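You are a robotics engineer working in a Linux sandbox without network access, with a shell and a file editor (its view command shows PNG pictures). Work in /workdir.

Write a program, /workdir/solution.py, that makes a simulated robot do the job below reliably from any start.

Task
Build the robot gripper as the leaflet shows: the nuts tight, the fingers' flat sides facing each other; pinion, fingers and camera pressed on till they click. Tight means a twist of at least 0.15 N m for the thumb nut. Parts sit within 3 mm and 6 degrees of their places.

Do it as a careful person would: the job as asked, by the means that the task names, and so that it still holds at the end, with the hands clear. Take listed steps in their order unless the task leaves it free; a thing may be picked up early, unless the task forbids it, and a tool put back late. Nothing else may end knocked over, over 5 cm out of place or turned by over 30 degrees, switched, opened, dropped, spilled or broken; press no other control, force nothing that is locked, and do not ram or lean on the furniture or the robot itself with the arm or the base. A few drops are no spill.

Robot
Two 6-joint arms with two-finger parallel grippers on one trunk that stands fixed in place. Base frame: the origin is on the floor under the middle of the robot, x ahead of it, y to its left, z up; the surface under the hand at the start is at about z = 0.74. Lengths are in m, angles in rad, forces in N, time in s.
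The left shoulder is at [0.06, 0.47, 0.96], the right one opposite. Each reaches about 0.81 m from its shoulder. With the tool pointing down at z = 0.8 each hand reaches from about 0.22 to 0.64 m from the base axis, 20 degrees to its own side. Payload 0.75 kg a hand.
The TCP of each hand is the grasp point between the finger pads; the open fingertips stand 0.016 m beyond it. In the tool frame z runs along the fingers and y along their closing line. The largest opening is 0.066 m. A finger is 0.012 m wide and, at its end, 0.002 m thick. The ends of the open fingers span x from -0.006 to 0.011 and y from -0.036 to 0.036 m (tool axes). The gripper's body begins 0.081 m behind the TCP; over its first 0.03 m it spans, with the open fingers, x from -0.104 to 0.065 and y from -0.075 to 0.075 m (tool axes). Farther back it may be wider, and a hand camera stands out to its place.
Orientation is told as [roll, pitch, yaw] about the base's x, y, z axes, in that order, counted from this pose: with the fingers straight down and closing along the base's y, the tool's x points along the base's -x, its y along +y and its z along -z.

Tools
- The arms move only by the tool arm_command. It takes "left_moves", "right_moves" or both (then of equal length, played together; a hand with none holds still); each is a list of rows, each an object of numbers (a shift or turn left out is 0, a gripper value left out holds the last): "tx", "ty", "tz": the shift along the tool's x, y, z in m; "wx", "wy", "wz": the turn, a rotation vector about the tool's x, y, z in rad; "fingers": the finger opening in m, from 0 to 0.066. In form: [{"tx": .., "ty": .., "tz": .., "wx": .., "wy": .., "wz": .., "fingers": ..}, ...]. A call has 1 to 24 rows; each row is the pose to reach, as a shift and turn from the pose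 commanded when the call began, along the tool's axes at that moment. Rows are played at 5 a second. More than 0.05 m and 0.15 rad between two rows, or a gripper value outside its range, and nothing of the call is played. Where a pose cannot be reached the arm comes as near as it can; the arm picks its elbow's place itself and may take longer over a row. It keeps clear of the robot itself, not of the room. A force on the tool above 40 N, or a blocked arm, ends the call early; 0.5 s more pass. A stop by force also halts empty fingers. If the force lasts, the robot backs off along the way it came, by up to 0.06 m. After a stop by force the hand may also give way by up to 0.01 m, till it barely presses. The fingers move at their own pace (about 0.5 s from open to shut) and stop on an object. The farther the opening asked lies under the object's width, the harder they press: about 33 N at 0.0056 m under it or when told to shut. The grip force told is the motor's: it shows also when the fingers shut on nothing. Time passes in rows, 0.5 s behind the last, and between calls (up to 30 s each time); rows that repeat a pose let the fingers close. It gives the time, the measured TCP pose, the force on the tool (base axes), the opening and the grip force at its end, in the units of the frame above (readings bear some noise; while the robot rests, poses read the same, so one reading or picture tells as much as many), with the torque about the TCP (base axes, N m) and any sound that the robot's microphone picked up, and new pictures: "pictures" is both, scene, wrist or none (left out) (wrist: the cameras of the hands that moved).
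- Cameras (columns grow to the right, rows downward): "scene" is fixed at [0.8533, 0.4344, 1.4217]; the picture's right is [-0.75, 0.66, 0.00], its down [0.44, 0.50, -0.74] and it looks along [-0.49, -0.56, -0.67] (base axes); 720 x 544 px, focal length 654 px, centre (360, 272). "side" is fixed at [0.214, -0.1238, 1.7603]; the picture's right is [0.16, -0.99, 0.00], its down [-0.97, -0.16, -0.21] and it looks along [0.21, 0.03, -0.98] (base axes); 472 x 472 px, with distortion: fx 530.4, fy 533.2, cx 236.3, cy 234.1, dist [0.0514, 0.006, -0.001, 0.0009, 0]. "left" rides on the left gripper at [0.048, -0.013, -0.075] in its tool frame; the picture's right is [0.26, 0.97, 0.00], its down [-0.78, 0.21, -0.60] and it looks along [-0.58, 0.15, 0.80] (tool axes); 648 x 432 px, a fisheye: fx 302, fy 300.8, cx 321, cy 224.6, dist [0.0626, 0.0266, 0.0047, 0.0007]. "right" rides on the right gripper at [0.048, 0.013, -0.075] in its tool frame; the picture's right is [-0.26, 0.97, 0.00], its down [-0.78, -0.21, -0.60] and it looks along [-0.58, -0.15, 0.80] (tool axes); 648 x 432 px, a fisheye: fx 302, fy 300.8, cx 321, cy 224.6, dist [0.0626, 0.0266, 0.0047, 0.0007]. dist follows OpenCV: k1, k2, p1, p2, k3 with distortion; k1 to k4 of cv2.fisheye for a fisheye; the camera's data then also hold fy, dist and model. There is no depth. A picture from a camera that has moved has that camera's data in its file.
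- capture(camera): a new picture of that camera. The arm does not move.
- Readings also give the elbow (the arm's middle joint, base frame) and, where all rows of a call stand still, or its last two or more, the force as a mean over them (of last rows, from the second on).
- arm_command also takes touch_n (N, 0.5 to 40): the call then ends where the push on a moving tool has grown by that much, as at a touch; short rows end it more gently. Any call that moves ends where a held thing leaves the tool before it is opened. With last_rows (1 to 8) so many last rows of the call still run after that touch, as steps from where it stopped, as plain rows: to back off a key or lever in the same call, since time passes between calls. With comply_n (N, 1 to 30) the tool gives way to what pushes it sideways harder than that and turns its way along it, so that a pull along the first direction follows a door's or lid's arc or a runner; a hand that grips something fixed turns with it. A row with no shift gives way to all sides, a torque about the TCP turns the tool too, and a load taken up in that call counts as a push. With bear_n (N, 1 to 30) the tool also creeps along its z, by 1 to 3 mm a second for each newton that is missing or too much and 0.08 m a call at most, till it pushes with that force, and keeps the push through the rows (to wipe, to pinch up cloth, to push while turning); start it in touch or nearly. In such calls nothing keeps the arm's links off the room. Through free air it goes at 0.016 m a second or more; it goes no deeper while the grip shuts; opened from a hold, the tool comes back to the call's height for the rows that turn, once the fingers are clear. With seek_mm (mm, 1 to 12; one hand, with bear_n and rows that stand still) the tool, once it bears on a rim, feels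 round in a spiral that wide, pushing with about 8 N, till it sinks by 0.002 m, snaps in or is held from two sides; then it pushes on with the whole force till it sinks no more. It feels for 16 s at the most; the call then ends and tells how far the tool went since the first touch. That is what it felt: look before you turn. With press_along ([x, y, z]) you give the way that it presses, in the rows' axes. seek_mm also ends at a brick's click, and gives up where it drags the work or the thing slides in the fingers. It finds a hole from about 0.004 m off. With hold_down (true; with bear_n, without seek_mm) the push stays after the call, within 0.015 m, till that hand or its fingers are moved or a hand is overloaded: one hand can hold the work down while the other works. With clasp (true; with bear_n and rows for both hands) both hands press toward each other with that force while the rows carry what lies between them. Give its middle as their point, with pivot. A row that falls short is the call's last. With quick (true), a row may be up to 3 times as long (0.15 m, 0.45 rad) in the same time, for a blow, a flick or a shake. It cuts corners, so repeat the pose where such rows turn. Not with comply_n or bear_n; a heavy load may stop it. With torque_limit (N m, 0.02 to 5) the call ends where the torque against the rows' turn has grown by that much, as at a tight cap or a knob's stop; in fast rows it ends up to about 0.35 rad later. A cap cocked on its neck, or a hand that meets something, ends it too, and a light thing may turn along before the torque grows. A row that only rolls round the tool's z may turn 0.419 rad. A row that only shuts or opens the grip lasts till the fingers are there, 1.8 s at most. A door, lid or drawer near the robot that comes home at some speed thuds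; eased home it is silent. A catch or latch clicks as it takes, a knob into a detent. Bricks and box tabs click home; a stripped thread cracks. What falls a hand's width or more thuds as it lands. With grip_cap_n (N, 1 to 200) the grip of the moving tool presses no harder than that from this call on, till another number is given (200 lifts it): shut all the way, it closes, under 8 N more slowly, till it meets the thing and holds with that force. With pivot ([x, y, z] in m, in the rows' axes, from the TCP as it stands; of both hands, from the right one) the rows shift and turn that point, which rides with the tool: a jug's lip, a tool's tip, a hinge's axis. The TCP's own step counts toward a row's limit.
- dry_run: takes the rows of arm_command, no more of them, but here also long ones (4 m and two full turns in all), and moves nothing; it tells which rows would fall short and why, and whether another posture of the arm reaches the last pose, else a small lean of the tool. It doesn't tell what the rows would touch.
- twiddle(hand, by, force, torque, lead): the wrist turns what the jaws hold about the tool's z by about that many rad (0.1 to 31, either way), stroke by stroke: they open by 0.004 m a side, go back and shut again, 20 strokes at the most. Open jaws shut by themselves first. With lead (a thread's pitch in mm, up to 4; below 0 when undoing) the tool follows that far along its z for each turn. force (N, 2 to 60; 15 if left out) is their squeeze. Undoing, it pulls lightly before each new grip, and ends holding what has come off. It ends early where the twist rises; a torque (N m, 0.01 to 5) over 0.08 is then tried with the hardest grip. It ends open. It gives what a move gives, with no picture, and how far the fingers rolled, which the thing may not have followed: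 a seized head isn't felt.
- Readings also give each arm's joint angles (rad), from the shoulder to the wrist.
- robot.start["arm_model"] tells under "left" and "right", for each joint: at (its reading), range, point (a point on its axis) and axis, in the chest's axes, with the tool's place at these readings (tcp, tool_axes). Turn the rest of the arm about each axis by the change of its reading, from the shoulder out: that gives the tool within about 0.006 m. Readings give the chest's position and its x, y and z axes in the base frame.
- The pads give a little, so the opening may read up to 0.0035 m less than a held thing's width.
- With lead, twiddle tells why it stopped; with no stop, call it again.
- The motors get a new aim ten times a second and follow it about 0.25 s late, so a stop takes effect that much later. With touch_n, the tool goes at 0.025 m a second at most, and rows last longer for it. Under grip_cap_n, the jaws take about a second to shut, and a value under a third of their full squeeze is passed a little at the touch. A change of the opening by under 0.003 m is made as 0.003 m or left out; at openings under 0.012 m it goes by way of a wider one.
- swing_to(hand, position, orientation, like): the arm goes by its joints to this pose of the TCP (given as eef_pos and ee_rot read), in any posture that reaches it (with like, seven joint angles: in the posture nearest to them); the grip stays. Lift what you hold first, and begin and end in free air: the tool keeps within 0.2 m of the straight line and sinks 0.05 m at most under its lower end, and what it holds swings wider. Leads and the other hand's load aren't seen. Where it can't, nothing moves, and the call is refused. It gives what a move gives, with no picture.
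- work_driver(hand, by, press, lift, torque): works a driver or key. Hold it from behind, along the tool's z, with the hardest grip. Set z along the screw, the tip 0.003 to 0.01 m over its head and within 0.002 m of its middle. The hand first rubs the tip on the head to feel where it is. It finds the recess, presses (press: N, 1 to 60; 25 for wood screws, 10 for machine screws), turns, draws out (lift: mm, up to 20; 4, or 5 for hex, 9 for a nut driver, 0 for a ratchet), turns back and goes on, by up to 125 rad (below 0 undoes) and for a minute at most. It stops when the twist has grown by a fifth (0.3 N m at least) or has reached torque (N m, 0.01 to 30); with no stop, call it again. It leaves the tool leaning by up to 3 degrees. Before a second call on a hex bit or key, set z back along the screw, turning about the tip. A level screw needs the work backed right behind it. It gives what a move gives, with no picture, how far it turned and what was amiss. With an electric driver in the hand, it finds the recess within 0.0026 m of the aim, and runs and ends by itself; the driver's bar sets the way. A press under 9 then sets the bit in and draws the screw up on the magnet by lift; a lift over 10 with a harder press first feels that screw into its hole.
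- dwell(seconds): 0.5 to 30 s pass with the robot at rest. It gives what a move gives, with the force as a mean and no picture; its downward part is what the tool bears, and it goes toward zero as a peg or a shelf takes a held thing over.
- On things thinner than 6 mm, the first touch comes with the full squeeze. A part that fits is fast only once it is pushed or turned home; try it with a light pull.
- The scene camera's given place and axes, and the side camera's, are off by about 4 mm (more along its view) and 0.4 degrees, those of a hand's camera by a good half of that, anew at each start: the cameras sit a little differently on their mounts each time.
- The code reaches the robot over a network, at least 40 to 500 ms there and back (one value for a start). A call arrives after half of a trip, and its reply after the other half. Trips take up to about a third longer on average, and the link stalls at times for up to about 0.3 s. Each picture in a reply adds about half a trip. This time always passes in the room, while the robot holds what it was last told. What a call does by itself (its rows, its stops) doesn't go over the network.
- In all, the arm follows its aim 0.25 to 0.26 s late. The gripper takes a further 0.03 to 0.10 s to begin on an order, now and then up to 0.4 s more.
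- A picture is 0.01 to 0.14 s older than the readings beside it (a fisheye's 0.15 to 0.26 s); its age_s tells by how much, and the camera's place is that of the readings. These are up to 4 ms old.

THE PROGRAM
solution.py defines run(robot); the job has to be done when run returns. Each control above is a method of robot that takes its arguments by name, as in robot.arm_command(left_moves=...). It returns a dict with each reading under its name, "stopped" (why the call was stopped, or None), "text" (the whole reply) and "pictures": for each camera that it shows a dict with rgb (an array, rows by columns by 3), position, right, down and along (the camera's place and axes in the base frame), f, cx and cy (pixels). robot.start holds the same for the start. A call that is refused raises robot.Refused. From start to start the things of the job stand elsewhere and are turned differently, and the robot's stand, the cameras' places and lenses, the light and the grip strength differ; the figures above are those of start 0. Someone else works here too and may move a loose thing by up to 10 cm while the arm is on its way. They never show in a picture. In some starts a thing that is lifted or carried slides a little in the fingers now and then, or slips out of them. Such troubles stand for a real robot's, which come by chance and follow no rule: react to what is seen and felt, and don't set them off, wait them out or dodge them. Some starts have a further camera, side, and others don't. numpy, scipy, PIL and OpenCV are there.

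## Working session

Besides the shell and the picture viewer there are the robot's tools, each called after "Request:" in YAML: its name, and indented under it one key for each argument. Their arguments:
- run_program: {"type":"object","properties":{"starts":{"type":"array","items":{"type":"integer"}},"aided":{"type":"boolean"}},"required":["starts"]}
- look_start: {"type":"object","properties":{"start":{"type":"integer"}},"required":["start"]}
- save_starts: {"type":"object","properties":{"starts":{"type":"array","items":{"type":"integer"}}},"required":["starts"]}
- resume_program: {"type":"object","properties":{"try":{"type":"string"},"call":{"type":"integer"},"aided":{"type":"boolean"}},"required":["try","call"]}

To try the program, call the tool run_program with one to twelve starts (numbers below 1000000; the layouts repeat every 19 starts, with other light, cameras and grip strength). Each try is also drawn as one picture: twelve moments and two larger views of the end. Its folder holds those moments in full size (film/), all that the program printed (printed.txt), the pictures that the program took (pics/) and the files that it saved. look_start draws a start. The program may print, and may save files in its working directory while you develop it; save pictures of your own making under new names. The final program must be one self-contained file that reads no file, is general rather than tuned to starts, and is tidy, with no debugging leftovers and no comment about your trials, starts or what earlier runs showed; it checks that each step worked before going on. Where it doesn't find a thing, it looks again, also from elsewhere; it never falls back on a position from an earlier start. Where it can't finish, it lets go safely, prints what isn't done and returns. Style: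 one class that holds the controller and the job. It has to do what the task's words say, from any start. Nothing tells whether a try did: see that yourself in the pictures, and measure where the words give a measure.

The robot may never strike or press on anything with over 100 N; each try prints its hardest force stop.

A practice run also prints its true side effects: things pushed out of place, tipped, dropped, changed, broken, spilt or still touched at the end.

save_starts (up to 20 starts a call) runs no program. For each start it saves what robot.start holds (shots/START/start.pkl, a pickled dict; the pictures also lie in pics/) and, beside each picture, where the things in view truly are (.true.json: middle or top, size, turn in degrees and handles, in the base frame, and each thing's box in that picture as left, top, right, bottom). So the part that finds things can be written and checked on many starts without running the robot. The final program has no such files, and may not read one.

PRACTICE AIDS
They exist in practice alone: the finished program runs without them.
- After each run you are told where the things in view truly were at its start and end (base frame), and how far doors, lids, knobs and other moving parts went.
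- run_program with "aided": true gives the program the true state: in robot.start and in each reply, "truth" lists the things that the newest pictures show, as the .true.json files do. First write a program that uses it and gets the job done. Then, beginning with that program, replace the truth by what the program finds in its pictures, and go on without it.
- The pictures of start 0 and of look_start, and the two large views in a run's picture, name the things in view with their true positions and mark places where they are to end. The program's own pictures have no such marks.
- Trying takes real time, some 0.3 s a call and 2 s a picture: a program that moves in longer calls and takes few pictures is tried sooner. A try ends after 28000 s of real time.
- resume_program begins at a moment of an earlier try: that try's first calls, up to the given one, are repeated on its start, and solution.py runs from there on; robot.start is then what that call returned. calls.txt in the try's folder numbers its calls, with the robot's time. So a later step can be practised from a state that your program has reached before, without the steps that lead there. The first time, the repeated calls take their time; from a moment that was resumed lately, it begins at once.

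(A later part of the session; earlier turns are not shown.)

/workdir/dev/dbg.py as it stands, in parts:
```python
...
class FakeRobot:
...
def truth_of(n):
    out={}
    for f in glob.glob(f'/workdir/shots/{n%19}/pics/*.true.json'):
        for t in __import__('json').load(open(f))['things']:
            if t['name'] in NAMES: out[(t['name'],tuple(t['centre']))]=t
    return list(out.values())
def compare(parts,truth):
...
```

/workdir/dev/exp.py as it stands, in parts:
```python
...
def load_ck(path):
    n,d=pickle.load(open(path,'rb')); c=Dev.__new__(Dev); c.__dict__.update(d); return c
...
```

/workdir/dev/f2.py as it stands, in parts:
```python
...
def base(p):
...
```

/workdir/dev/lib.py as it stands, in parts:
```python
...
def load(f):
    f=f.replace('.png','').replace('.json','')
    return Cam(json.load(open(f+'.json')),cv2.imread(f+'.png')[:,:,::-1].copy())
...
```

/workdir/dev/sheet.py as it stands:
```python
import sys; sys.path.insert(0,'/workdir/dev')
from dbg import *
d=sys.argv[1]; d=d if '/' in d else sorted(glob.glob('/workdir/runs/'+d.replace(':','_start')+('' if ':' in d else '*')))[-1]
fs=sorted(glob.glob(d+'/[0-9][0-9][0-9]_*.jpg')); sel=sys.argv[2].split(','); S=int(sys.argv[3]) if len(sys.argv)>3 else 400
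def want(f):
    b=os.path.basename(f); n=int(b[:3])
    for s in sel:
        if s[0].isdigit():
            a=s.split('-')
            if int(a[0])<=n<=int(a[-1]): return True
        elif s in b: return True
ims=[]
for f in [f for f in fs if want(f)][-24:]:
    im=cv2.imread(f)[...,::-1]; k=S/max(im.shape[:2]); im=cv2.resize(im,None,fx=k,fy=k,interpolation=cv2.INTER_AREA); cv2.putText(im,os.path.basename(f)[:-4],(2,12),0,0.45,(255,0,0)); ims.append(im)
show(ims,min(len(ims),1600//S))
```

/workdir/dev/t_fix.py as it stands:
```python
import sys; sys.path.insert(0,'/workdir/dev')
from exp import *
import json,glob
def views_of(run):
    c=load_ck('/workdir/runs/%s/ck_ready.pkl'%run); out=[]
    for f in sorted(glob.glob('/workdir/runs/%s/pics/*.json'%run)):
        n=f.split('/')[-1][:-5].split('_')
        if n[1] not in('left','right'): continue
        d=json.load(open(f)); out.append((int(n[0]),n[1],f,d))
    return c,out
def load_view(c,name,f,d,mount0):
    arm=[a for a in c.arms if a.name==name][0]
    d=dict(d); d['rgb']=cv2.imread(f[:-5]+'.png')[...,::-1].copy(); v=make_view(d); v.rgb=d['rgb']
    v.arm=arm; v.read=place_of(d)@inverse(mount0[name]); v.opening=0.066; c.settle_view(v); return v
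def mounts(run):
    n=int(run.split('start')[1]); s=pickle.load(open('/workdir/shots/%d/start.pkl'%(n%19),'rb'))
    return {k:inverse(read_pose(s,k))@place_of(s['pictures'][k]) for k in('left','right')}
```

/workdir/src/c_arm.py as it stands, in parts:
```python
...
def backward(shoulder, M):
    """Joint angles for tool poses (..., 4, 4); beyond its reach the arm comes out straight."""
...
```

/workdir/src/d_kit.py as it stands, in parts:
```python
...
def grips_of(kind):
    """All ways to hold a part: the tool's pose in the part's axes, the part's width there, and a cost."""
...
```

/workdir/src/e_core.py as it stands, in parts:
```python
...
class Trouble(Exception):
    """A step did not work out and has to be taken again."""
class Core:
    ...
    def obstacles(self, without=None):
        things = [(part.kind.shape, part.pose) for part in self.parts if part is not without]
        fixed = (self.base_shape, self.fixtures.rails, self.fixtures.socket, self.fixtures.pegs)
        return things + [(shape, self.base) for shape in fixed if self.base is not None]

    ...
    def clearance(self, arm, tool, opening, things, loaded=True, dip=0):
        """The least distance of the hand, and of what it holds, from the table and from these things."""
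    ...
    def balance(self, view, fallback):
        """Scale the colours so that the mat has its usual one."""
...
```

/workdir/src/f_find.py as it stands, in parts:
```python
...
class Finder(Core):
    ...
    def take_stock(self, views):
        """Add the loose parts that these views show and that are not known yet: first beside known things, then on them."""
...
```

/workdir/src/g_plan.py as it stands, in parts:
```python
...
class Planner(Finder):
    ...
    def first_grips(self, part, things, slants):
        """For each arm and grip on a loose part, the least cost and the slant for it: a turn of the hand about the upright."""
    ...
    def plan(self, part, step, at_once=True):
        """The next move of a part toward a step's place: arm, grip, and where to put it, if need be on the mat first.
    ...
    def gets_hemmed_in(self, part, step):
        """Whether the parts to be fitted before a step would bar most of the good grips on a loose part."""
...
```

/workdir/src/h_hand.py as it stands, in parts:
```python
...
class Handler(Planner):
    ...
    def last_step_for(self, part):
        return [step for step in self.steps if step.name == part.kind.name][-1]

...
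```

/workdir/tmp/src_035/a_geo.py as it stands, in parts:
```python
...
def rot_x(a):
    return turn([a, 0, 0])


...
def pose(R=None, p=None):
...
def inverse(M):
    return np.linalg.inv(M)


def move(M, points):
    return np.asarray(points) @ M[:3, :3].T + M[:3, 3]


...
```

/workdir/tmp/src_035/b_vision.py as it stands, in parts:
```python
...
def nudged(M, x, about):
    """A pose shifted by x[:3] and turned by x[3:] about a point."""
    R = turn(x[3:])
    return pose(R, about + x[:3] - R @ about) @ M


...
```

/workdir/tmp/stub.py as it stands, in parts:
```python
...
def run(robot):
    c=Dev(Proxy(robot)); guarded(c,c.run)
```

```bash
cd /workdir; cat > dev/t_plan2.py <<'E'
import sys; sys.path.insert(0,'/workdir/dev')
from t_fix import *
from multiprocessing import Pool
import io,contextlib,re
class T(Top):
    def note(s,tag,*a):
        if tag=='plan': s.cost=a
def fresh(run,ck='ready'):
    n=int(run.split('start')[1]); o=load_ck('/workdir/runs/%s/ck_%s.pkl'%(run,ck)); c=T(FakeRobot(n)); c.arms=o.arms; c.base=o.base
    c.parts=o.parts
    for p in c.parts:
        p.kind=c.kit[p.kind.name]
        if p.step: p.step=c.steps[p.step.number]; p.step.part=p; p.step.done=True
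    return c,n
def survey_views(c,run):
    log=open('/workdir/runs/%s/log.txt'%run).read(); k=int(re.search(r'survey (\d+)',log).group(1)); nb=len(re.findall(r'\] base ',log.split('ready')[0]))
    _,V=views_of(run); m=mounts(run); V=[v for v in V if v[0]>0][nb:nb+k]; out=[]
    for n,name,f,d in V:
        v=load_view(c,name,f,d,m); c.balance(v,v.arm.gain); out.append(v)
    return out
def fail(): raise Trouble()
def job(run):
    o=io.StringIO()
    with contextlib.redirect_stdout(o):
        c,n=fresh(run); f='/workdir/tmp/stk%d.pkl'%n
        if not os.path.exists(f):
            c.parts=[]; c.take_stock(survey_views(c,run)); print('stock',n,len(c.parts)); compare(c.parts,truth_of(n)); pickle.dump([(p.kind.name,p.pose) for p in c.parts],open(f,'wb'))
        c.parts=[Rec(kind=c.kit[k],pose=M,step=None,shunned=[],failures=0,handy=False) for k,M in pickle.load(open(f,'rb'))]
        if 'noplan' in sys.argv: return o.getvalue()
        print('start',n,end=': '); t=time.process_time()
        tl=lambda M,P:np.degrees(np.arccos(np.clip(-(M@P.grip)[2,2],-1,1)))
        def d(part,P):
            g=nudged(P.grip,np.r_[0,0,0,part.pose[2,:3]*P.slant],move(P.grip,PADS))
            return '%s%d>%d e%.2f'%(P.arm.name[0]+('~%.2f '%P.slant if P.slant else ''),tl(part.pose,P),tl(P.place,P),backward(P.arm.shoulder,part.pose@g)[2])
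        for part in c.parts:
            st=c.last_step_for(part)
            if c.gets_hemmed_in(part,st):
                try: P=c.plan(part,st,False) or fail(); print('EARLY',st.name,(move(inverse(c.base),part.pose[:3,3])*1e3).round()[:2],d(part,P),end='; '); part.pose=P.rest
                except Trouble: print('EARLYFAIL',st.name,end='; ')
        for st in c.steps:
            part=next((p for p in c.parts if p.kind.name==st.name and not p.step),None)
            if part is None: continue
            out=''; t1=time.process_time()
            for i in range(5):
                try: P=c.plan(part,st) or fail()
                except Trouble as e: out+='FAIL %s'%(move(inverse(c.base),part.pose[:3,3])*1e3).round()[:2]; part.pose=c.base@st.place; break
                out+=d(part,P)+(', ' if not P.final else ' c%.1f'%c.cost[0]); big=max(tl(part.pose,P),tl(P.place,P))>40; part.pose=P.rest
                if P.final: break
            part.step=st; st.part=part
            if 'FAIL' in out or i>1 or big or time.process_time()-t1>15: print('%s[%s]'%(st.name,out),end=' ')
        print('%.0fs'%(time.process_time()-t))
    return o.getvalue()
if __name__=='__main__':
    sel=[a for a in sys.argv[1:] if a.isdigit()]
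    rs=[r.split('/')[-1] for r in sorted(glob.glob('/workdir/runs/035_*')) if not sel or r.split('start')[1] in sel]
    for x in Pool(2).imap(job,rs): print(x,end='',flush=True)
E
time python dev/t_plan2.py 7 12 13 17
```

```text
stock 12 16
start 12: EARLY rack [52. -9.] l26>28 e0.74; pinion[l26>26 e0.66, l20>55 e1.62, l14>14 e1.61 c0.3] nut[r37>34 e1.23, r38>32 e1.87, l0>0 e1.34 c0.0] 63s
stock 13 16
   keeper score 0.79 sup 0.46 [-4.  2.  4.] tilt 88 true 0
   nut score 0.84 sup 0.72 [-4.  2. -0.] tilt 0 true 180
start 13: EARLYFAIL keeper; EARLY camera [104.  23.] r22>22 e0.76; EARLY nut [140. -21.] r22>22 e0.69; keeper[FAIL [ 90. 215.]] 58s
stock 17 16
   nut score 0.68 sup 0.47 [-7. -4.  1.] tilt 90 true 90
start 17: EARLY nut [88. 45.] l22>22 e0.67; EARLYFAIL pad; pad[FAIL [123. -25.]] 51s
stock 7 16
start 7: EARLY nut [62. 35.] r0>0 e0.90; EARLY pinion [59. 91.] r0>0 e0.61; 66s
real	2m26.535s
user	4m26.781s
sys	0m2.616s
```

```bash
cd /workdir; cat > dev/t_far.py <<'E'
import sys; sys.path.insert(0,'/workdir/dev')
from t_plan2 import *
def far(c,name): return max([p for p in c.parts if p.kind.name==name and not p.step],key=lambda p:p.pose[0,3])
def report(c,p,slants=(0,0.2,-0.2,0.35,-0.35,0.5,-0.5)):
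    things=c.obstacles(p); least,sl=c.first_grips(p,things,list(slants)); G=grips_of(p.kind)
    print(p.kind.name,r1(move(inverse(c.base)@p.pose,p.kind.shape.middle)),'feasible',np.isfinite(least).sum())
    for i in np.argsort(least,axis=None)[:6]:
        k,g=np.unravel_index(i,least.shape)
        if not np.isfinite(least[k,g]): break
        grip=nudged(G.poses[g],np.r_[0,0,0,p.pose[2,:3]*sl[k,g]],move(G.poses[g],PADS)); T=p.pose@grip
        print('  ',c.arms[k].name,'cost %.2f+%.2f slant %.2f w %.0f tilt %.0f'%(least[k,g],G.costs[g],sl[k,g],G.widths[g]*1e3,np.degrees(np.arccos(-T[2,2]))),backward(c.arms[k].shoulder,T).round(2),'clear %.1f'%(1e3*c.clearance(None,T,G.widths[g]+0.008+SLANT_WIDTH*abs(sl[k,g]),things,False)),'tip z %.1f'%(1e3*(move(T,JAW.corners)[:,2].min()-c.base[2,3])))
if __name__=='__main__':
    c,n=fresh('035_start17','done0'); p=far(c,'pad'); print((inverse(c.base)@p.pose).round(3)); report(c,p)
    c,n=fresh('035_start17','done12'); p=far(c,'pad'); report(c,p)
    c,n=fresh('035_start13','done0'); p=far(c,'nut'); print(p.pose[2,2]); report(c,p)
    p.pose=p.pose@pose(rot_x(np.pi),(0,0,0.016)) if p.pose[2,2]>0 else p.pose; report(c,p)
    c,n=fresh('035_start13','done9'); p=far(c,'nut'); print(p.pose[2,2]); report(c,p)
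E
python dev/t_far.py; ls runs/035_start17 | grep -i "_hover\|_inspect" | head -5;  python dev/sheet.py 035:17 5-8 400
```

```text
[[-0.11  0.    0.99  0.12]
 [ 0.99  0.    0.11 -0.03]
 [-0.    1.   -0.   -0.  ]
 [ 0.    0.    0.    1.  ]]
pad [132.5 -24.7  -4.2] feasible 0
pad [133.  -24.6  -4.2] feasible 0
-0.9999358576955406
nut [142.7 -20.7  -1.9] feasible 19
   right cost 0.21+1.00 slant 0.00 w 22 tilt 23 [ 0.64 -0.26  0.58 -0.28  0.94  0.77] clear 3.9 tip z -5.9
   right cost 0.22+1.00 slant 0.00 w 22 tilt 30 [ 0.67 -0.34  0.77 -0.46  0.75  0.95] clear 3.6 tip z -6.3
   right cost 0.31+1.00 slant 0.00 w 22 tilt 30 [ 0.7  -0.24  0.58 -0.52  0.97  1.2 ] clear 1.0 tip z -6.3
   right cost 0.35+1.00 slant 0.00 w 22 tilt 38 [ 0.74 -0.28  0.7  -0.72  0.88  1.4 ] clear 1.2 tip z -6.5
   right cost 0.35+1.00 slant 0.00 w 22 tilt 38 [ 0.7  -0.37  0.91 -0.73  0.62  1.21] clear 2.3 tip z -6.5
   right cost 0.74+1.00 slant -0.20 w 22 tilt 23 [ 0.64 -0.3   0.66 -0.27  0.88 -2.43] clear 1.5 tip z -5.5
nut [142.7 -20.7  -1.9] feasible 19
   right cost 0.21+1.00 slant 0.00 w 22 tilt 23 [ 0.64 -0.26  0.58 -0.28  0.94  0.77] clear 3.9 tip z -5.9
   right cost 0.22+1.00 slant 0.00 w 22 tilt 30 [ 0.67 -0.34  0.77 -0.46  0.75  0.95] clear 3.6 tip z -6.3
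   right cost 0.31+1.00 slant 0.00 w 22 tilt 30 [ 0.7  -0.24  0.58 -0.52  0.97  1.2 ] clear 1.0 tip z -6.3
   right cost 0.35+1.00 slant 0.00 w 22 tilt 38 [ 0.74 -0.28  0.7  -0.72  0.88  1.4 ] clear 1.2 tip z -6.5
   right cost 0.35+1.00 slant 0.00 w 22 tilt 38 [ 0.7  -0.37  0.91 -0.73  0.62  1.21] clear 2.3 tip z -6.5
   right cost 0.74+1.00 slant -0.20 w 22 tilt 23 [ 0.64 -0.3   0.66 -0.27  0.88 -2.43] clear 1.5 tip z -5.5
-0.9998749569259359
nut [141.8 -21.2  -1.8] feasible 8
   right cost 0.14+1.00 slant 0.00 w 22 tilt 22 [ 0.62 -0.3   0.64 -0.18  0.88  0.45] clear 1.7 tip z -5.8
   right cost 0.32+1.00 slant 0.00 w 22 tilt 22 [ 0.65 -0.24  0.53 -0.28  1.    0.77] clear 4.0 tip z -5.8
   right cost 0.81+1.00 slant 0.20 w 22 tilt 30 [ 0.68 -0.3   0.7  -0.48  0.85  1.  ] clear 3.2 tip z -6.2
   right cost 0.89+1.00 slant -0.20 w 22 tilt 29 [ 0.7  -0.25  0.59 -0.49  0.97  1.13] clear 1.1 tip z -6.2
   right cost 1.17+1.00 slant 0.20 w 22 tilt 22 [ 0.65 -0.22  0.49 -0.3   1.03  0.84] clear 3.9 tip z -5.8
   right cost 1.21+1.00 slant -0.35 w 22 tilt 22 [ 0.63 -0.28  0.61 -0.21  0.91  0.56] clear 2.5 tip z -5.8
001_inspect.jpg
002_hover.jpg
005_inspect.jpg
006_inspect.jpg
007_hover.jpg
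```

View /workdir/tmp/a.png

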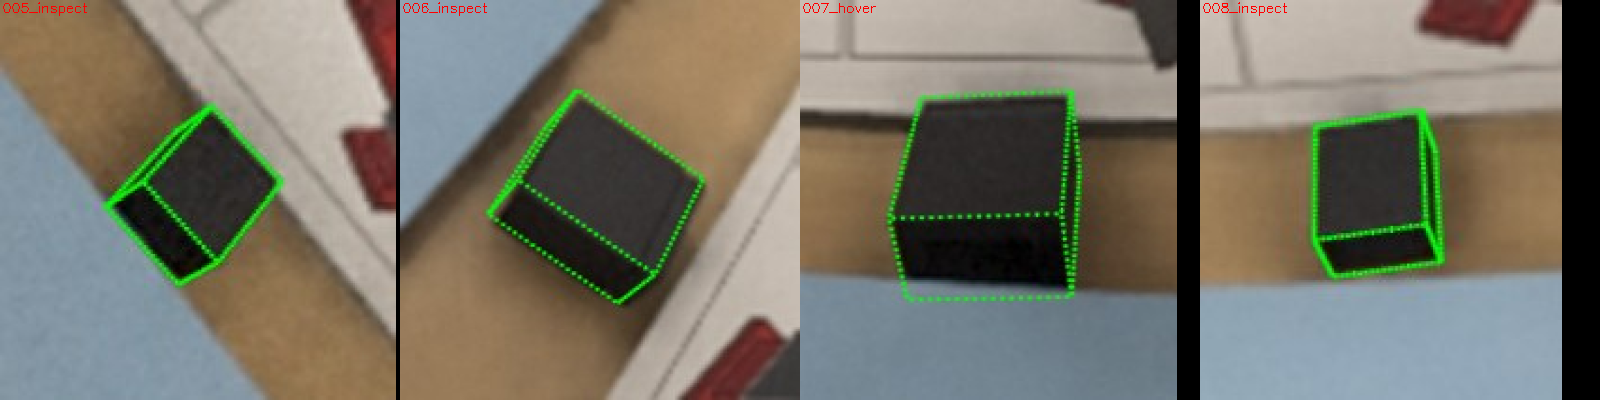

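```bash
cd /workdir; wc -l src/*.py; ls; ls dev; cat solution.py; cat exp.py | head -120
```

```text
   238 src/a_geo.py
   238 src/b_vision.py
   122 src/c_arm.py
   263 src/d_kit.py
   385 src/e_core.py
   260 src/f_find.py
   129 src/g_plan.py
   159 src/h_hand.py
   280 src/i_fit.py
   135 src/j_nut.py
    77 src/k_job.py
  2286 total
dev
pics
runs
shots
solution.py
src
start0
tmp
__pycache__
ba0.py
build.py
cal.pkl
cal.py
cal2.py
cal3.py
cal4.py
col1.py
col2.py
crops.py
dbg.py
dims.py
ed.py
exp.py
f.sh
f1.py
f2.py
f3.py
f4.py
fg0.py
fg1.npy
fg1.py
fg2.pkl
fg2.py
fg3.pkl
fg3.py
fx.py
geo.py
id1.py
lf.py
lib.py
parts.py
plot.py
sheet.py
st_land.py
st_nut.py
t_close.py
t_dim.py
t_fail.py
t_far.py
t_fix.py
t_hold.py
t_leaf.py
t_mount.py
t_p2.py
t_pad.py
t_pad2.py
t_plan.py
t_plan2.py
t_sag.py
t_show.py
t_stock.py
t_z.py
top.py
import sys; sys.path.insert(0,'/workdir/dev')
from exp import *
def run(robot):
    c=Dev(Proxy(robot)); guarded(c,c.run)cat: exp.py: No such file or directory
```

```bash
cd /workdir; cat src/a_geo.py src/d_kit.py
```

```text
import itertools
from types import SimpleNamespace as Rec
import cv2
import numpy as np
from scipy.optimize import least_squares
from scipy.spatial import ConvexHull
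from scipy.spatial.transform import Rotation

MM = 0.001
UP = np.array([0.0, 0.0, 1.0])


# ---------------------------------------------------------------- rigid motions

def unit(v):
    v = np.asarray(v, float)
    return v / (np.linalg.norm(v, axis=-1, keepdims=True) + 1e-12)


def turn(w):
    """Rotation matrix of a rotation vector."""
    return cv2.Rodrigues(np.array(w, float))[0]


def turn_vector(R):
    return Rotation.from_matrix(R).as_rotvec()


def angle_of(R):
    return float(np.arccos(np.clip((np.trace(R[:3, :3]) - 1) / 2, -1, 1)))


def rot_x(a):
    return turn([a, 0, 0])


def rot_y(a):
    return turn([0, a, 0])


def rot_z(a):
    return turn([0, 0, a])


def pose(R=None, p=None):
    M = np.eye(4)
    if R is not None:
        M[:3, :3] = R
    if p is not None:
        M[:3, 3] = p
    return M


def shift(p):
    return pose(None, p)


def inverse(M):
    return np.linalg.inv(M)


def move(M, points):
    return np.asarray(points) @ M[:3, :3].T + M[:3, 3]


def twist(x):
    """Pose of a six-vector: shift, then rotation vector."""
    return pose(turn(x[3:6]), x[:3])


def twist_of(M):
    return np.r_[M[:3, 3], turn_vector(M[:3, :3])]


# ---------------------------------------------------------------- cameras

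def lens_of(picture):
    return Rec(f=np.array([picture['f'], picture.get('fy', picture['f'])]),
               c=np.array([picture['cx'], picture['cy']]),
               k=np.array(picture.get('dist', np.zeros(5)), float),
               fisheye=picture.get('model') == 'fisheye')


def place_of(picture):
    u, _, vt = np.linalg.svd(np.array([picture['right'], picture['down'], picture['along']], float).T)
    return pose(u @ vt, picture['position'])


def project(lens, points):
    """Pixels of points given in the camera's axes."""
    x, y, z, k = points[..., 0], points[..., 1], points[..., 2], lens.k
    if lens.fisheye:
        r = np.hypot(x, y) + 1e-12
        t = np.arctan2(r, z)
        s = t * t
        g = t * (1 + s * (k[0] + s * (k[1] + s * (k[2] + s * k[3])))) / r
        return np.stack([x * g, y * g], -1) * lens.f + lens.c
    z = np.maximum(z, 1e-3)
    x, y = x / z, y / z
    s = x * x + y * y
    g = 1 + s * (k[0] + s * (k[1] + s * k[4]))
    return np.stack([x * g + 2 * k[2] * x * y + k[3] * (s + 2 * x * x),
                     y * g + k[2] * (s + 2 * y * y) + 2 * k[3] * x * y], -1) * lens.f + lens.c


def rays(lens, pixels):
    """Unit rays, in the camera's axes, through pixels."""
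    q, k = (np.asarray(pixels, float) - lens.c) / lens.f, lens.k
    if lens.fisheye:
        d = np.linalg.norm(q, axis=-1) + 1e-12
        t = d.copy()
        for _ in range(6):
            s = t * t
            t = t - ((t * (1 + s * (k[0] + s * (k[1] + s * (k[2] + s * k[3])))) - d)
                     / (1 + s * (3 * k[0] + s * (5 * k[1] + s * (7 * k[2] + s * 9 * k[3])))))
        return np.concatenate([q * (np.sin(t) / d)[..., None], np.cos(t)[..., None]], -1)
    v = np.concatenate([q, np.ones(q.shape[:-1] + (1,))], -1)
    for _ in range(6):
        v[..., :2] += q - (project(lens, v) - lens.c) / lens.f
    return unit(v)


def pixel_jacobian(lens, points):
    """Pixels, and their derivatives by the points (n, 2, 3)."""
    px = project(lens, points)
    return px, np.stack([(project(lens, points + 1e-6 * e) - px) * 1e6 for e in np.eye(3)], -1)


def sample(image, px):
    """Bilinear samples of an image at an (n, m, 2) array of pixels."""
    return cv2.remap(image, px.astype(np.float32), None, cv2.INTER_LINEAR, borderMode=cv2.BORDER_REPLICATE)


# ---------------------------------------------------------------- shapes (given in mm, kept in m)

def outline(x0, x1, y0, y1, z, r=0.0):
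    """A rectangle at height z, with corners rounded by r."""
    corners = [(x1 - r, y1 - r), (x0 + r, y1 - r), (x0 + r, y0 + r), (x1 - r, y0 + r)]
    arc = np.linspace(0, np.pi / 2, 5) if r else [0.0]
    return np.array([(x + r * np.cos(a + i * np.pi / 2), y + r * np.sin(a + i * np.pi / 2), z)
                     for i, (x, y) in enumerate(corners) for a in arc])


def circle(x, y, z, r, n=24):
    a = np.arange(n) * 2 * np.pi / n
    r = r * 2 / (1 + np.cos(np.pi / n))
    return np.stack([x + r * np.cos(a), y + r * np.sin(a), np.full(n, float(z))], -1)


def block(x0, x1, y0, y1, z0, z1, r=0.0):
    return outline(x0, x1, y0, y1, z0, r), outline(x0, x1, y0, y1, z1, r)


def rod(x, y, r, z0, z1, r1=None):
    return circle(x, y, z0, r), circle(x, y, z1, r if r1 is None else r1)


def frame(outer, inner, z0, z1):
    """Four walls between two rectangles (x0, x1, y0, y1)."""
    (a, b, c, d), (e, f, g, h) = outer, inner
    return [block(a, e, c, d, z0, z1), block(f, b, c, d, z0, z1),
            block(a, b, c, g, z0, z1), block(a, b, h, d, z0, z1)]


def depth_in(shape, points):
    """How far points lie inside a shape; outside, minus a lower bound of their distance."""
    h = points @ shape.normals.T - shape.offsets
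    return -np.maximum.reduceat(h, shape.starts, axis=-1).min(-1)


def make_shape(solids, rings=(), step=1.0, colours=()):
    """A body of convex solids (bottom and top polygon each), with points along all its edges.

    rings are rims of holes: (polygon, sign of the z normal of the face they lie in).
    colours: the body's main colour, then others that it shows or may be taken for."""
    vertices, normals, offsets, starts, edges = [], [], [], [], []
    for low, high in solids:
        n, first = len(low), len(vertices)
        vertices += [*low, *high]
        side = unit(np.cross(np.roll(low, -1, 0) - low + np.roll(high, -1, 0) - high,
                             high - low + np.roll(high - low, -1, 0)))
        starts.append(len(normals))
        normals += [*side, -UP, UP]
        offsets += [*(side * low).sum(1), -low[0, 2], high[0, 2]]
        for i in range(n):
            j = (i + 1) % n
            edges += [(first + i, first + j, side[i], -UP, 0), (first + n + i, first + n + j, side[i], UP, 0),
                      (first + i, first + n + i, side[i], side[i - 1], int(side[i] @ side[i - 1] > 0.9))]
    for ring, sign in rings:
        n, first = len(ring), len(vertices)
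        vertices += [*ring]
        edges += [(first + i, first + (i + 1) % n, sign * UP, sign * UP, 2) for i in range(n)]
    V = np.array(vertices) * MM
    shape = Rec(corners=np.vstack([np.vstack(s) for s in solids]) * MM, normals=np.array(normals),
                offsets=np.array(offsets) * MM, starts=np.array(starts), colours=colours)
    ends = np.cumsum([0] + [2 * len(low) for low, _ in solids])
    shape.slices = [slice(i, j) for i, j in zip(ends, ends[1:])]
    low, high = shape.corners.min(0), shape.corners.max(0)
    shape.low, shape.high = low, high
    shape.middle, shape.radius = (low + high) / 2, np.linalg.norm(high - low) / 2
    a, b, n1, n2, kind = (np.array(column) for column in zip(*edges))
    count = np.maximum(1, np.round(np.linalg.norm(V[b] - V[a], axis=1) / (step * MM))).astype(int)
    edge = np.repeat(np.arange(len(a)), count)
    along = np.concatenate([(np.arange(c) + 0.5) / c for c in count])[:, None]
    a, b, n1, n2, kind = a[edge], b[edge], n1[edge], n2[edge], kind[edge]
    P = V[a] * (1 - along) + V[b] * along
    inside = sum(depth_in(shape, P + 0.05 * MM * (i * n1 + j * n2)) > 0 for i in (-1, 1) for j in (-1, 1))
    keep = (kind == 2) | np.where(kind == 1, depth_in(shape, P + 0.05 * MM * (n1 + n2)) < 0, inside % 2 == 1)
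    keep[np.setdiff1d(np.flatnonzero(keep), np.flatnonzero(keep)[
        np.unique(np.round(P[keep] / (0.3 * step * MM)), axis=0, return_index=True)[1]])] = False
    shape.points, shape.tangents = P[keep], unit(V[b] - V[a])[keep]
    shape.n1, shape.n2, shape.kind, shape.edge = n1[keep], n2[keep], kind[keep], edge[keep]
    shape.convex = (inside == 1)[keep] | (shape.kind == 1)
    return shape


def entry(shape, eye, ways, skin=0.0):
    """In multiples of some ways, how far from an eye they meet a shape (all in its axes); infinite where they miss."""
    out = np.full(len(ways), np.inf, np.float32)
    near = np.linalg.norm(np.cross(unit(ways), shape.middle - eye), axis=1) < shape.radius + abs(skin)
    if near.any():
        slope = (ways[near] @ shape.normals.T).astype(np.float32)
        slope[np.abs(slope) < 1e-9] = 1e-9
        t = (shape.offsets - skin - shape.normals @ eye).astype(np.float32) / slope
        enter = np.maximum.reduceat(np.where(slope < 0, t, np.float32(0)), shape.starts, axis=1)
        leave = np.minimum.reduceat(np.where(slope > 0, t, np.float32(np.inf)), shape.starts, axis=1)
        out[near] = np.where(enter < leave, enter, np.inf).min(1)
    return out


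def entries(things, eye, ways):
    """The same for each of some (shape, pose)."""
    return np.array([entry(shape, (eye - M[:3, 3]) @ M[:3, :3], ways @ M[:3, :3]) for shape, M in things])


def blocked(shape, eye, points, skin=0.15 * MM):
    """Which points the shape hides from the eye (all in the shape's axes)."""
    return entry(shape, eye, points - eye, skin) < 1
from c_arm import *


# ---------------------------------------------------------------- the kit

MAT_TOP, MAT_THICKNESS = 0.75, 0.01
MAT_LOW, MAT_HIGH = np.array([-0.185, -0.36]), np.array([0.115, 0.36])
WORK_LOW, WORK_HIGH = np.array([-0.21, -0.46]), np.array([0.2, 0.46])
RAIL_TOP = 0.012
STUDS = [(x, y) for x in (22.5, -22.5) for y in (62, -62)]
X, Y = np.eye(3)[:2]
LEVEL_SPREAD, LEANING_SPREAD = (0.004, 0.004, 0.0015, 0.02, 0.02, 0.2), (0.006, 0.006, 0.006, 0.12, 0.12, 0.2)
REGRIP, SLANT_WIDTH = 1.5, 0.016
PEG, WORKING_PLAY, FINAL_PLAY = np.array([0, 32, 74.5]) * MM, 3.5 * MM, 1.5 * MM
PITCH, NUT_RUN, NUT_GRIP, NUT_OPENING, STROKE_STEP, TIGHT = 0.001, 0.0062, 0.011, 0.031, 0.13, 0.26


def base_shape():
    solids = [block(-30, 30, -74, 74, 0, 6, 4), block(-62, -29, -16, 16, 0, 6)]
    solids += frame((-15.4, 15.4, -36.9, 14.9), (-12.4, 12.4, -33.9, 11.9), 6, 18)
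    solids += frame((-57.1, -40.8, -10.2, 10.2), (-53.2, -44.7, -6.25, 6.25), 6, 20)
    solids += [rod(x, y, 6, 6, 42) for x, y in STUDS]
    red = make_shape(solids, step=1.5, colours=('red',))
    for x, y in STUDS:
        a, b = np.sign([x, y])
        solids += [rod(x, y, 2.9, 42, 67.4), rod(x, y, 2.9, 67.4, 68.4, 2),
                   block(*sorted([a * 30.4, a * 38.4]), *sorted([b * 56.4, b * 74.4]), 0, 8),
                   block(*sorted([a * 12.4, a * 38.4]), *sorted([b * 74.4, b * 82.4]), 0, 8)]
    return make_shape(solids, step=1.5, colours=('red', 'white')), red


def fixture_shapes():
    """What is fixed on the mat: the holders of the keepers, the camera and the fingers, and what lies flat."""
    solids = dict(rails=[block(30, 106, y - 4, y + 4, 0, 12) for y in (180, 260)], socket=[block(-24, -6, 309, 331, 0, 14)],
                  pegs=[block(-34.5, -27, y - 3.7, y + 3.7, 0, 8) for y in (-155, -210)],
                  flat=[block(-127, -111, y - 11, y + 11, 0, 1) for y in (-152, -262)] + [block(-180, -162, -67, 67, 0, 0.5)])
    return Rec(**{name: make_shape(own, step=3, colours=('white', 'grey', 'black')) for name, own in solids.items()})


def before_leaflet(points):
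    """How far points in the base's axes stay from the leaflet, which leans back behind the middle of the mat."""
    return np.maximum((0.15 - points[..., 0]) * 0.92 + (points[..., 2] + MAT_THICKNESS) * 0.39, np.abs(points[..., 1]) - 0.25)


def part_shapes():
    rim = outline(-30, 30, -74, 74, 0, 4)
    ends = [np.vstack([rim[:10], [[-30, 52, 0], [30, 52, 0]]]), np.vstack([rim[10:], [[30, -52, 0], [-30, -52, 0]]])]
    track = [block(-30, 30, -74, 74, 0, 4, 4), block(17.3, 30, -53, 53, 4, 15), block(-30, -17.3, -53, 53, 4, 15),
             block(-9, 9, -53, 53, 4, 8)] + [(e + [0, 0, 4], e + [0, 0, 15]) for e in ends]
    track_holes = [(circle(x, y, z, 3.4), s) for x, y in STUDS for z, s in ((15, 1), (0, -1))]
    return {
        'servo': make_shape([block(-11.9, 11.9, -22.4, 22.4, 0, 33.9, 1), rod(0, 11, 4, 33.9, 45), rod(0, 11, 2.9, 45, 50.6)],
                            [(circle(x, y, 34.2, 1.5, 12), 1) for x in (9, -9) for y in (19.5, -19.5)]),
        'track': make_shape(track, track_holes + [(circle(0, 0, 8, 5.3), 1), (circle(0, 0, 0, 5.3), -1)], 1.5),
        'pinion': make_shape([rod(0, 0, 10.35, 0, 6.6), rod(0, 0, 6.35, 6.6, 15.8)], [(circle(0, 0, 0, 3.15), -1)]),
        'rack': make_shape([block(9.3, 17, 0, 62, 0, 10), block(-8, 9.3, 0, 20, 4, 10), block(-8, 8, 0, 20, 10, 18),
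                            block(-3.8, 3.8, 5.2, 14.8, 18, 29)]),
        'keeper': make_shape([block(-7.5, 7.5, -74, 74, 0, 4, 3.5)],
                             [(circle(0, y, z, 3.4), s) for y in (62, -62) for z, s in ((4, 1), (0, -1))], 1.5),
        'nut': make_shape([rod(0, 0, 10.7, 4, 16), rod(0, 0, 6.5, 0, 4)],
                          [(circle(0, 0, 16, 3.1), 1), (circle(0, 0, 0, 3.1), -1)]),
        'finger': make_shape([block(-8, 8, -9, 9, 0, 11.8), (outline(-8, 8, -9, 9, 11.8), outline(-8, 8, -9, -0.1, 48)),
                              block(-5.45, 5.45, -6.9, -2.1, 48, 64.8)], [(outline(-4, 4, -5, 5, 0), -1)]),
        'pad': make_shape([block(-8.8, 8.8, -5.8, 5.8, 0.1, 21.8)]),
        'camera': make_shape([block(-10.75, 10.75, -12.8, 12.8, 11.5, 34.3, 1.2), block(-4, 4, -6, 6, 0, 11.5),
                              rod(0, 0, 6.9, 34.3, 42.9)], [(circle(0, 0, 42.9, 4.6), 1)]),
    }


def make_kit():
    """Each kind of part: its colours, its count, the turns that leave it alike, and its holds.

    A hold is a point (mm), the line along which the fingers close, the width there (mm) and a cost;
    holds that cost 1 or more serve only to move a part on the mat."""
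    half, full = [np.eye(3), rot_z(np.pi)], [rot_z(a) for a in np.arange(24) * np.pi / 12]
    dark = ('grey', 'black', 'white')
    kinds = [
        Rec(name='servo', colours=('black',) + dark, count=1, alike=half[:1],
            holds=[((0, y, z), X, 24, abs(y) / 40 + (z - 23) / 20) for y in (-10, 0, 10) for z in (23, 30)]
            + [((0, 0, 23), Y, 45, 0.1), ((0, 0, 30), Y, 45, 0.5), ((0, -10, 17), UP, 34, 1)]),
        Rec(name='track', colours=('white',), count=1, alike=half,
            holds=[((0, y, z), X, 60, (y / 40) ** 2 + (z - 8) / 12) for y in (-39, -20, 0, 20, 39) for z in (8, 13)]),
        Rec(name='pinion', colours=('orange', 'yellow'), count=1, alike=full,
            holds=[((0, 0, 13), X, 13, 0), ((0, 0, 15.5), X, 13, 0.1), ((0, 0, 5.5), X, 20, 0.9), ((0, 0, 2), X, 20, 1),
                   ((0, 0, 8), UP, 16, 1.5)]),
        Rec(name='rack', colours=('blue',), count=2, alike=half[:1],
            holds=[((0, 10, 13), Y, 20, 0), ((0, 10, 17), Y, 20, 0.3), ((0, 10, 17.5), X, 16, 0.3),
                   ((0, 10, 24), X, 7.6, 0.5), ((0, 10, 24), Y, 9.6, 0.5), ((-5, 10, 11), Y, 20, 0.5), ((6, 10, 8), Y, 20, 1)]
            + [((13.15, y, 7), X, 7.7, 1) for y in (32, 52)] + [((13.15, y, 5), UP, 10, 1) for y in (32, 52)]),
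        Rec(name='keeper', colours=('white',), count=2, alike=half + [rot_x(np.pi), rot_y(np.pi)],
            holds=[((0, y, z), X, 15, (y / 60) ** 2 + abs(y) / 300 + cost)
                   for y in (-48, -15, 0, 15, 48) for z, cost in ((3.5, 0), (0.5, 0), (5, 0.3), (-1, 0.3))]),
        Rec(name='nut', colours=('yellow', 'orange'), count=4, alike=full,
            holds=[((0, 0, 10), X, 21.5, 0), ((0, 0, 14), X, 21.5, 0.4), ((0, 0, 6), X, 21.5, 1), ((0, 0, 8), UP, 16, 1.5)]),
        Rec(name='finger', colours=('red',), count=2, alike=half[:1],
            holds=[((0, -3, z), X, 16, abs(z - 25) / 40) for z in (8, 15, 25, 35, 44)]
            + [((0, 0, 8), Y, 18, 1), ((0, -4.5, 56), X, 10.9, 1), ((0, -4.5, 56), Y, 4.8, 1)]),
        Rec(name='pad', colours=('black',) + dark, count=2, alike=half,
            holds=[((0, 0, z), line, width, cost + abs(z - 11) / 15) for z in (6, 11, 16)
                   for line, width, cost in ((X, 18, 0), (Y, 12, 0.2))]
            + [((0, y, 11), X, 18, 0.5) for y in (-3, 3)] + [((0, 0, 11), UP, 22, 1.5)]),
        Rec(name='camera', colours=dark, count=1, alike=half,
            holds=[((0, 0, z), line, width, abs(z - 22) / 20) for z in (17, 22, 30) for line, width in ((Y, 26), (X, 22))]),
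    ]
    shapes = part_shapes()
    for kind in kinds:
        kind.shape = kind.core = kind.hull = shapes[kind.name]
        if kind.name == 'pinion':
            kind.core = make_shape([rod(0, 0, 9, 0, 2), rod(0, 0, 6, 2, 16)])
            kind.hull = make_shape([rod(0, 0, 10.35, 0, 8), rod(0, 0, 6.35, 8, 16)])
        kind.shape.colours, kind.colour = kind.colours, kind.colours[0]
        kind.centre = centre_of(kind.core)
        kind.round = len(kind.alike) == len(full)
        looks = kind.alike + [rot_x(np.pi), rot_y(np.pi)] * (kind.name == 'pad')
        kind.alike, kind.looks_alike = (np.array([pose(R, kind.shape.middle - R @ kind.shape.middle) for R in turns])
                                        for turns in (kind.alike, looks))
        kind.rests = distinct(kind, resting_ups(kind.core), 0.1)
        kind.ups = np.array([N[:3, :3] @ up for up in kind.rests for N in kind.alike])
        kind.stands = kind.rests[:1] + [up for up in kind.rests[1:] if kind.round and abs(up[2]) < 0.3
                                        or footing(kind, turn_onto(up, UP), unit(circle(0, 0, 0, 1))).min() > 0.2]
        kind.leans = distinct(kind, spread_directions(110), 0.22)
        kind.edge_count = mean_edge_count(kind.shape)
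        kind.upright = 3 if kind.name == 'nut' else 1.5
        kind.dip, kind.drop = (2.5 * MM, 3 * MM) if kind.name == 'keeper' else (0, 0)
        kind.clicks = kind.name in ('pinion', 'finger', 'camera')
        kind.forces = (14, 21, 27, 32, 36, 36) if kind.clicks else {'keeper': (), 'pad': (12, 22)}.get(kind.name, (10,))
        kind.play = (8 if kind.name == 'rack' else 2.8) * MM
        kind.grips = None
    return {kind.name: kind for kind in kinds}


def mean_edge_count(shape):
    """How many edge points a picture of a shape shows on average."""
    counts = []
    for way in spread_directions(12):
        f1, f2 = shape.n1 @ way, shape.n2 @ way
        facing = np.where(shape.kind == 1, f1 * f2 < 0, np.maximum(f1, f2) > 0.03)
        counts.append((~blocked(shape, shape.middle + way, shape.points[facing])).sum())
    return np.mean(counts)


def spread_directions(n):
    z, a = 1 - (2 * np.arange(n) + 1) / n, np.arange(n) * np.pi * (3 - np.sqrt(5))
    return np.stack([np.sqrt(1 - z * z) * np.cos(a), np.sqrt(1 - z * z) * np.sin(a), z], -1)


def centre_of(shape):
    cloud = np.stack(np.meshgrid(*np.linspace(shape.low, shape.high, 25)[1::2].T), -1).reshape(-1, 3)
    return cloud[depth_in(shape, cloud) > 0].mean(0)


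def resting_ups(shape):
    """The directions, in a shape's axes, that point up when it rests on a level surface."""
    centre = centre_of(shape)
    faces = np.unique(ConvexHull(shape.corners).equations.round(6), axis=0)
    heights = -(faces[:, :3] @ centre + faces[:, 3])
    feet = centre + faces[:, :3] * heights[:, None]
    stable = (feet @ faces[:, :3].T + faces[:, 3]).max(1) < 1e-6
    return -faces[stable, :3][np.argsort(faces[stable, 2])]


def at_rest(kind, M):
    return (kind.ups @ M[2, :3]).max() > 0.995


def footing(kind, R, ways):
    """How far a part that rests turned by R can be tilted toward each of some level directions before it topples."""
    corners = (kind.core.corners - kind.centre) @ R.T
    low = corners[:, 2].min()
    return np.arctan2((corners[corners[:, 2] < low + 0.05 * MM] @ ways.T).max(0), -low)


def tipped(kind, M, grips):
    """For each grip, a pose on one edge from which a part tips to its rest at M, and that keeps the hand more upright."""
    shape, fingers = kind.shape, (M @ grips)[:, :3, 2]
    ways = unit(fingers * (1, 1, 0))
    angles = np.clip(np.arccos(np.clip(-fingers[:, 2], -1, 1)) - 0.5, 0, 0.55 * np.maximum(footing(kind, M[:3, :3], ways), 0))
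    poses = np.tile(M, (len(grips), 1, 1))
    poses[:, :3, :3] = Rotation.from_rotvec(np.cross(UP, ways) * angles[:, None]).as_matrix() @ M[:3, :3]
    poses[:, :2, 3] = (move(M, shape.middle) - poses[:, :3, :3] @ shape.middle)[:, :2]
    poses[:, 2, 3] = move(M, shape.corners)[:, 2].min() - (poses[:, 2, :3] @ shape.corners.T).min(1)
    return poses


def distinct(kind, ups, angle):
    kept = []
    for up in ups:
        if all((kind.alike[:, :3, :3] @ up @ other).max() < np.cos(angle) for other in kept):
            kept.append(up)
    return kept


def turn_onto(a, b):
    """The shortest rotation that takes direction a to direction b."""
    axis = np.cross(a, b)
    if np.linalg.norm(axis) < 1e-6:
        return np.eye(3) if a @ b > 0 else turn(np.pi * unit(np.cross(a, X if abs(a[0]) < 0.9 else Y)))
    return turn(unit(axis) * np.arctan2(np.linalg.norm(axis), a @ b))


def laid(shape, R, xy, floor):
    """The pose of a shape turned by R, with its middle over xy, that just touches a floor."""
    return pose(R, np.r_[xy - (R @ shape.middle)[:2], floor - (shape.corners @ R[2]).min()])


def postures(kind, ups, steps):
    """Rotations that bring each of these directions up, at so many headings; of alike ones only one."""
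    out = []
    for up in ups:
        same = int((kind.alike[:, :3, :3] @ up @ up > 0.9999).sum())
        out += [rot_z(2 * np.pi * i / steps) @ turn_onto(up, UP) for i in range(max(1, steps // same))]
    return out


def distance_between(a, A, b, B, reach=0.02):
    """The distance between two shapes at poses A and B (negative inside each other), counted up to a reach."""
    least = reach
    if np.linalg.norm(move(A, a.middle) - move(B, b.middle)) < a.radius + b.radius + reach:
        D = inverse(A) @ B
        for shape, points in ((a, move(D, b.points)), (b, move(inverse(D), a.points))):
            points = points[((points > shape.low - least) & (points < shape.high + least)).all(1)]
            if len(points):
                least = min(least, -depth_in(shape, points).max())
    return least


def grips_of(kind):
    """All ways to hold a part: the tool's pose in the part's axes, the part's width there, and a cost."""
    if kind.grips is None:
        found = []
        for (point, line, width, cost), sign, a in itertools.product(kind.holds, (1, -1), np.radians(np.arange(0, 360, 7.5))):
            z = turn(line * a) @ (X if line[2] else -UP)
            R = np.stack([np.cross(sign * line, z), sign * line, z], 1)
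            grip = pose(R, np.array(point) * MM - R @ PADS)
            if distance_between(PALM, grip, kind.hull, np.eye(4)) > 3 * MM and all(
                    distance_between(JAW, grip @ N, kind.hull, np.eye(4), 0.002) > 0.3 * MM for N in jaw_poses((width + 2) * MM)):
                turns = kind.alike[:12] if kind.round and not line[2] else [np.eye(4)]
                found += [(N @ grip, width * MM, cost) for N in turns]
        poses, widths, costs = map(np.array, zip(*found))
        kind.grips = Rec(poses=poses, widths=widths, costs=costs.astype(np.float32))
    return kind.grips


def unlike(kind, A, B):
    """The angle between two poses of a part, short of the turns that leave its outline alike."""
    traces = np.einsum('ij,nji->n', A[:3, :3].T @ B[:3, :3], kind.looks_alike[:, :3, :3])
    return float(np.arccos(np.clip((traces.max() - 1) / 2, -1, 1)))


def steps_of_leaflet():
    """The leaflet's steps: the kind of part, its pose in the base's axes, how deep it goes on (mm), and its slider.

    A slider is a rack with its finger and pad; it is free to move along the track."""
    half = rot_z(np.pi)
    steps = [('servo', None, (0, -11, 6), 12, 0), ('track', None, (0, 0, 42), 26.4, 0), ('pinion', None, (0, 0, 51), 5.6, 0),
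             ('rack', None, (0, -42, 46), 11, -1), ('rack', half, (0, 42, 46), 11, 1),
             ('keeper', None, (22.5, 0, 57), 11.4, 0), ('keeper', None, (-22.5, 0, 57), 11.4, 0)]
    steps += [('nut', None, (x, y, 61.5), 6.9, 0) for x, y in STUDS]
    steps += [('finger', half, (0, -32, 65), 10, -1), ('finger', None, (0, 32, 65), 10, 1),
              ('pad', None, (0, -27.5, 113.2), 16.3, -1), ('pad', None, (0, 27.5, 113.2), 16.3, 1),
              ('camera', None, (-49, 0, 8.5), 11.5, 0)]
    return [Rec(number=number, name=name, place=pose(R, np.array(p) * MM), depth=depth * MM, slider=slider,
                part=None, done=False, doubts=0, turned=0) for number, (name, R, p, depth, slider) in enumerate(steps)]
```

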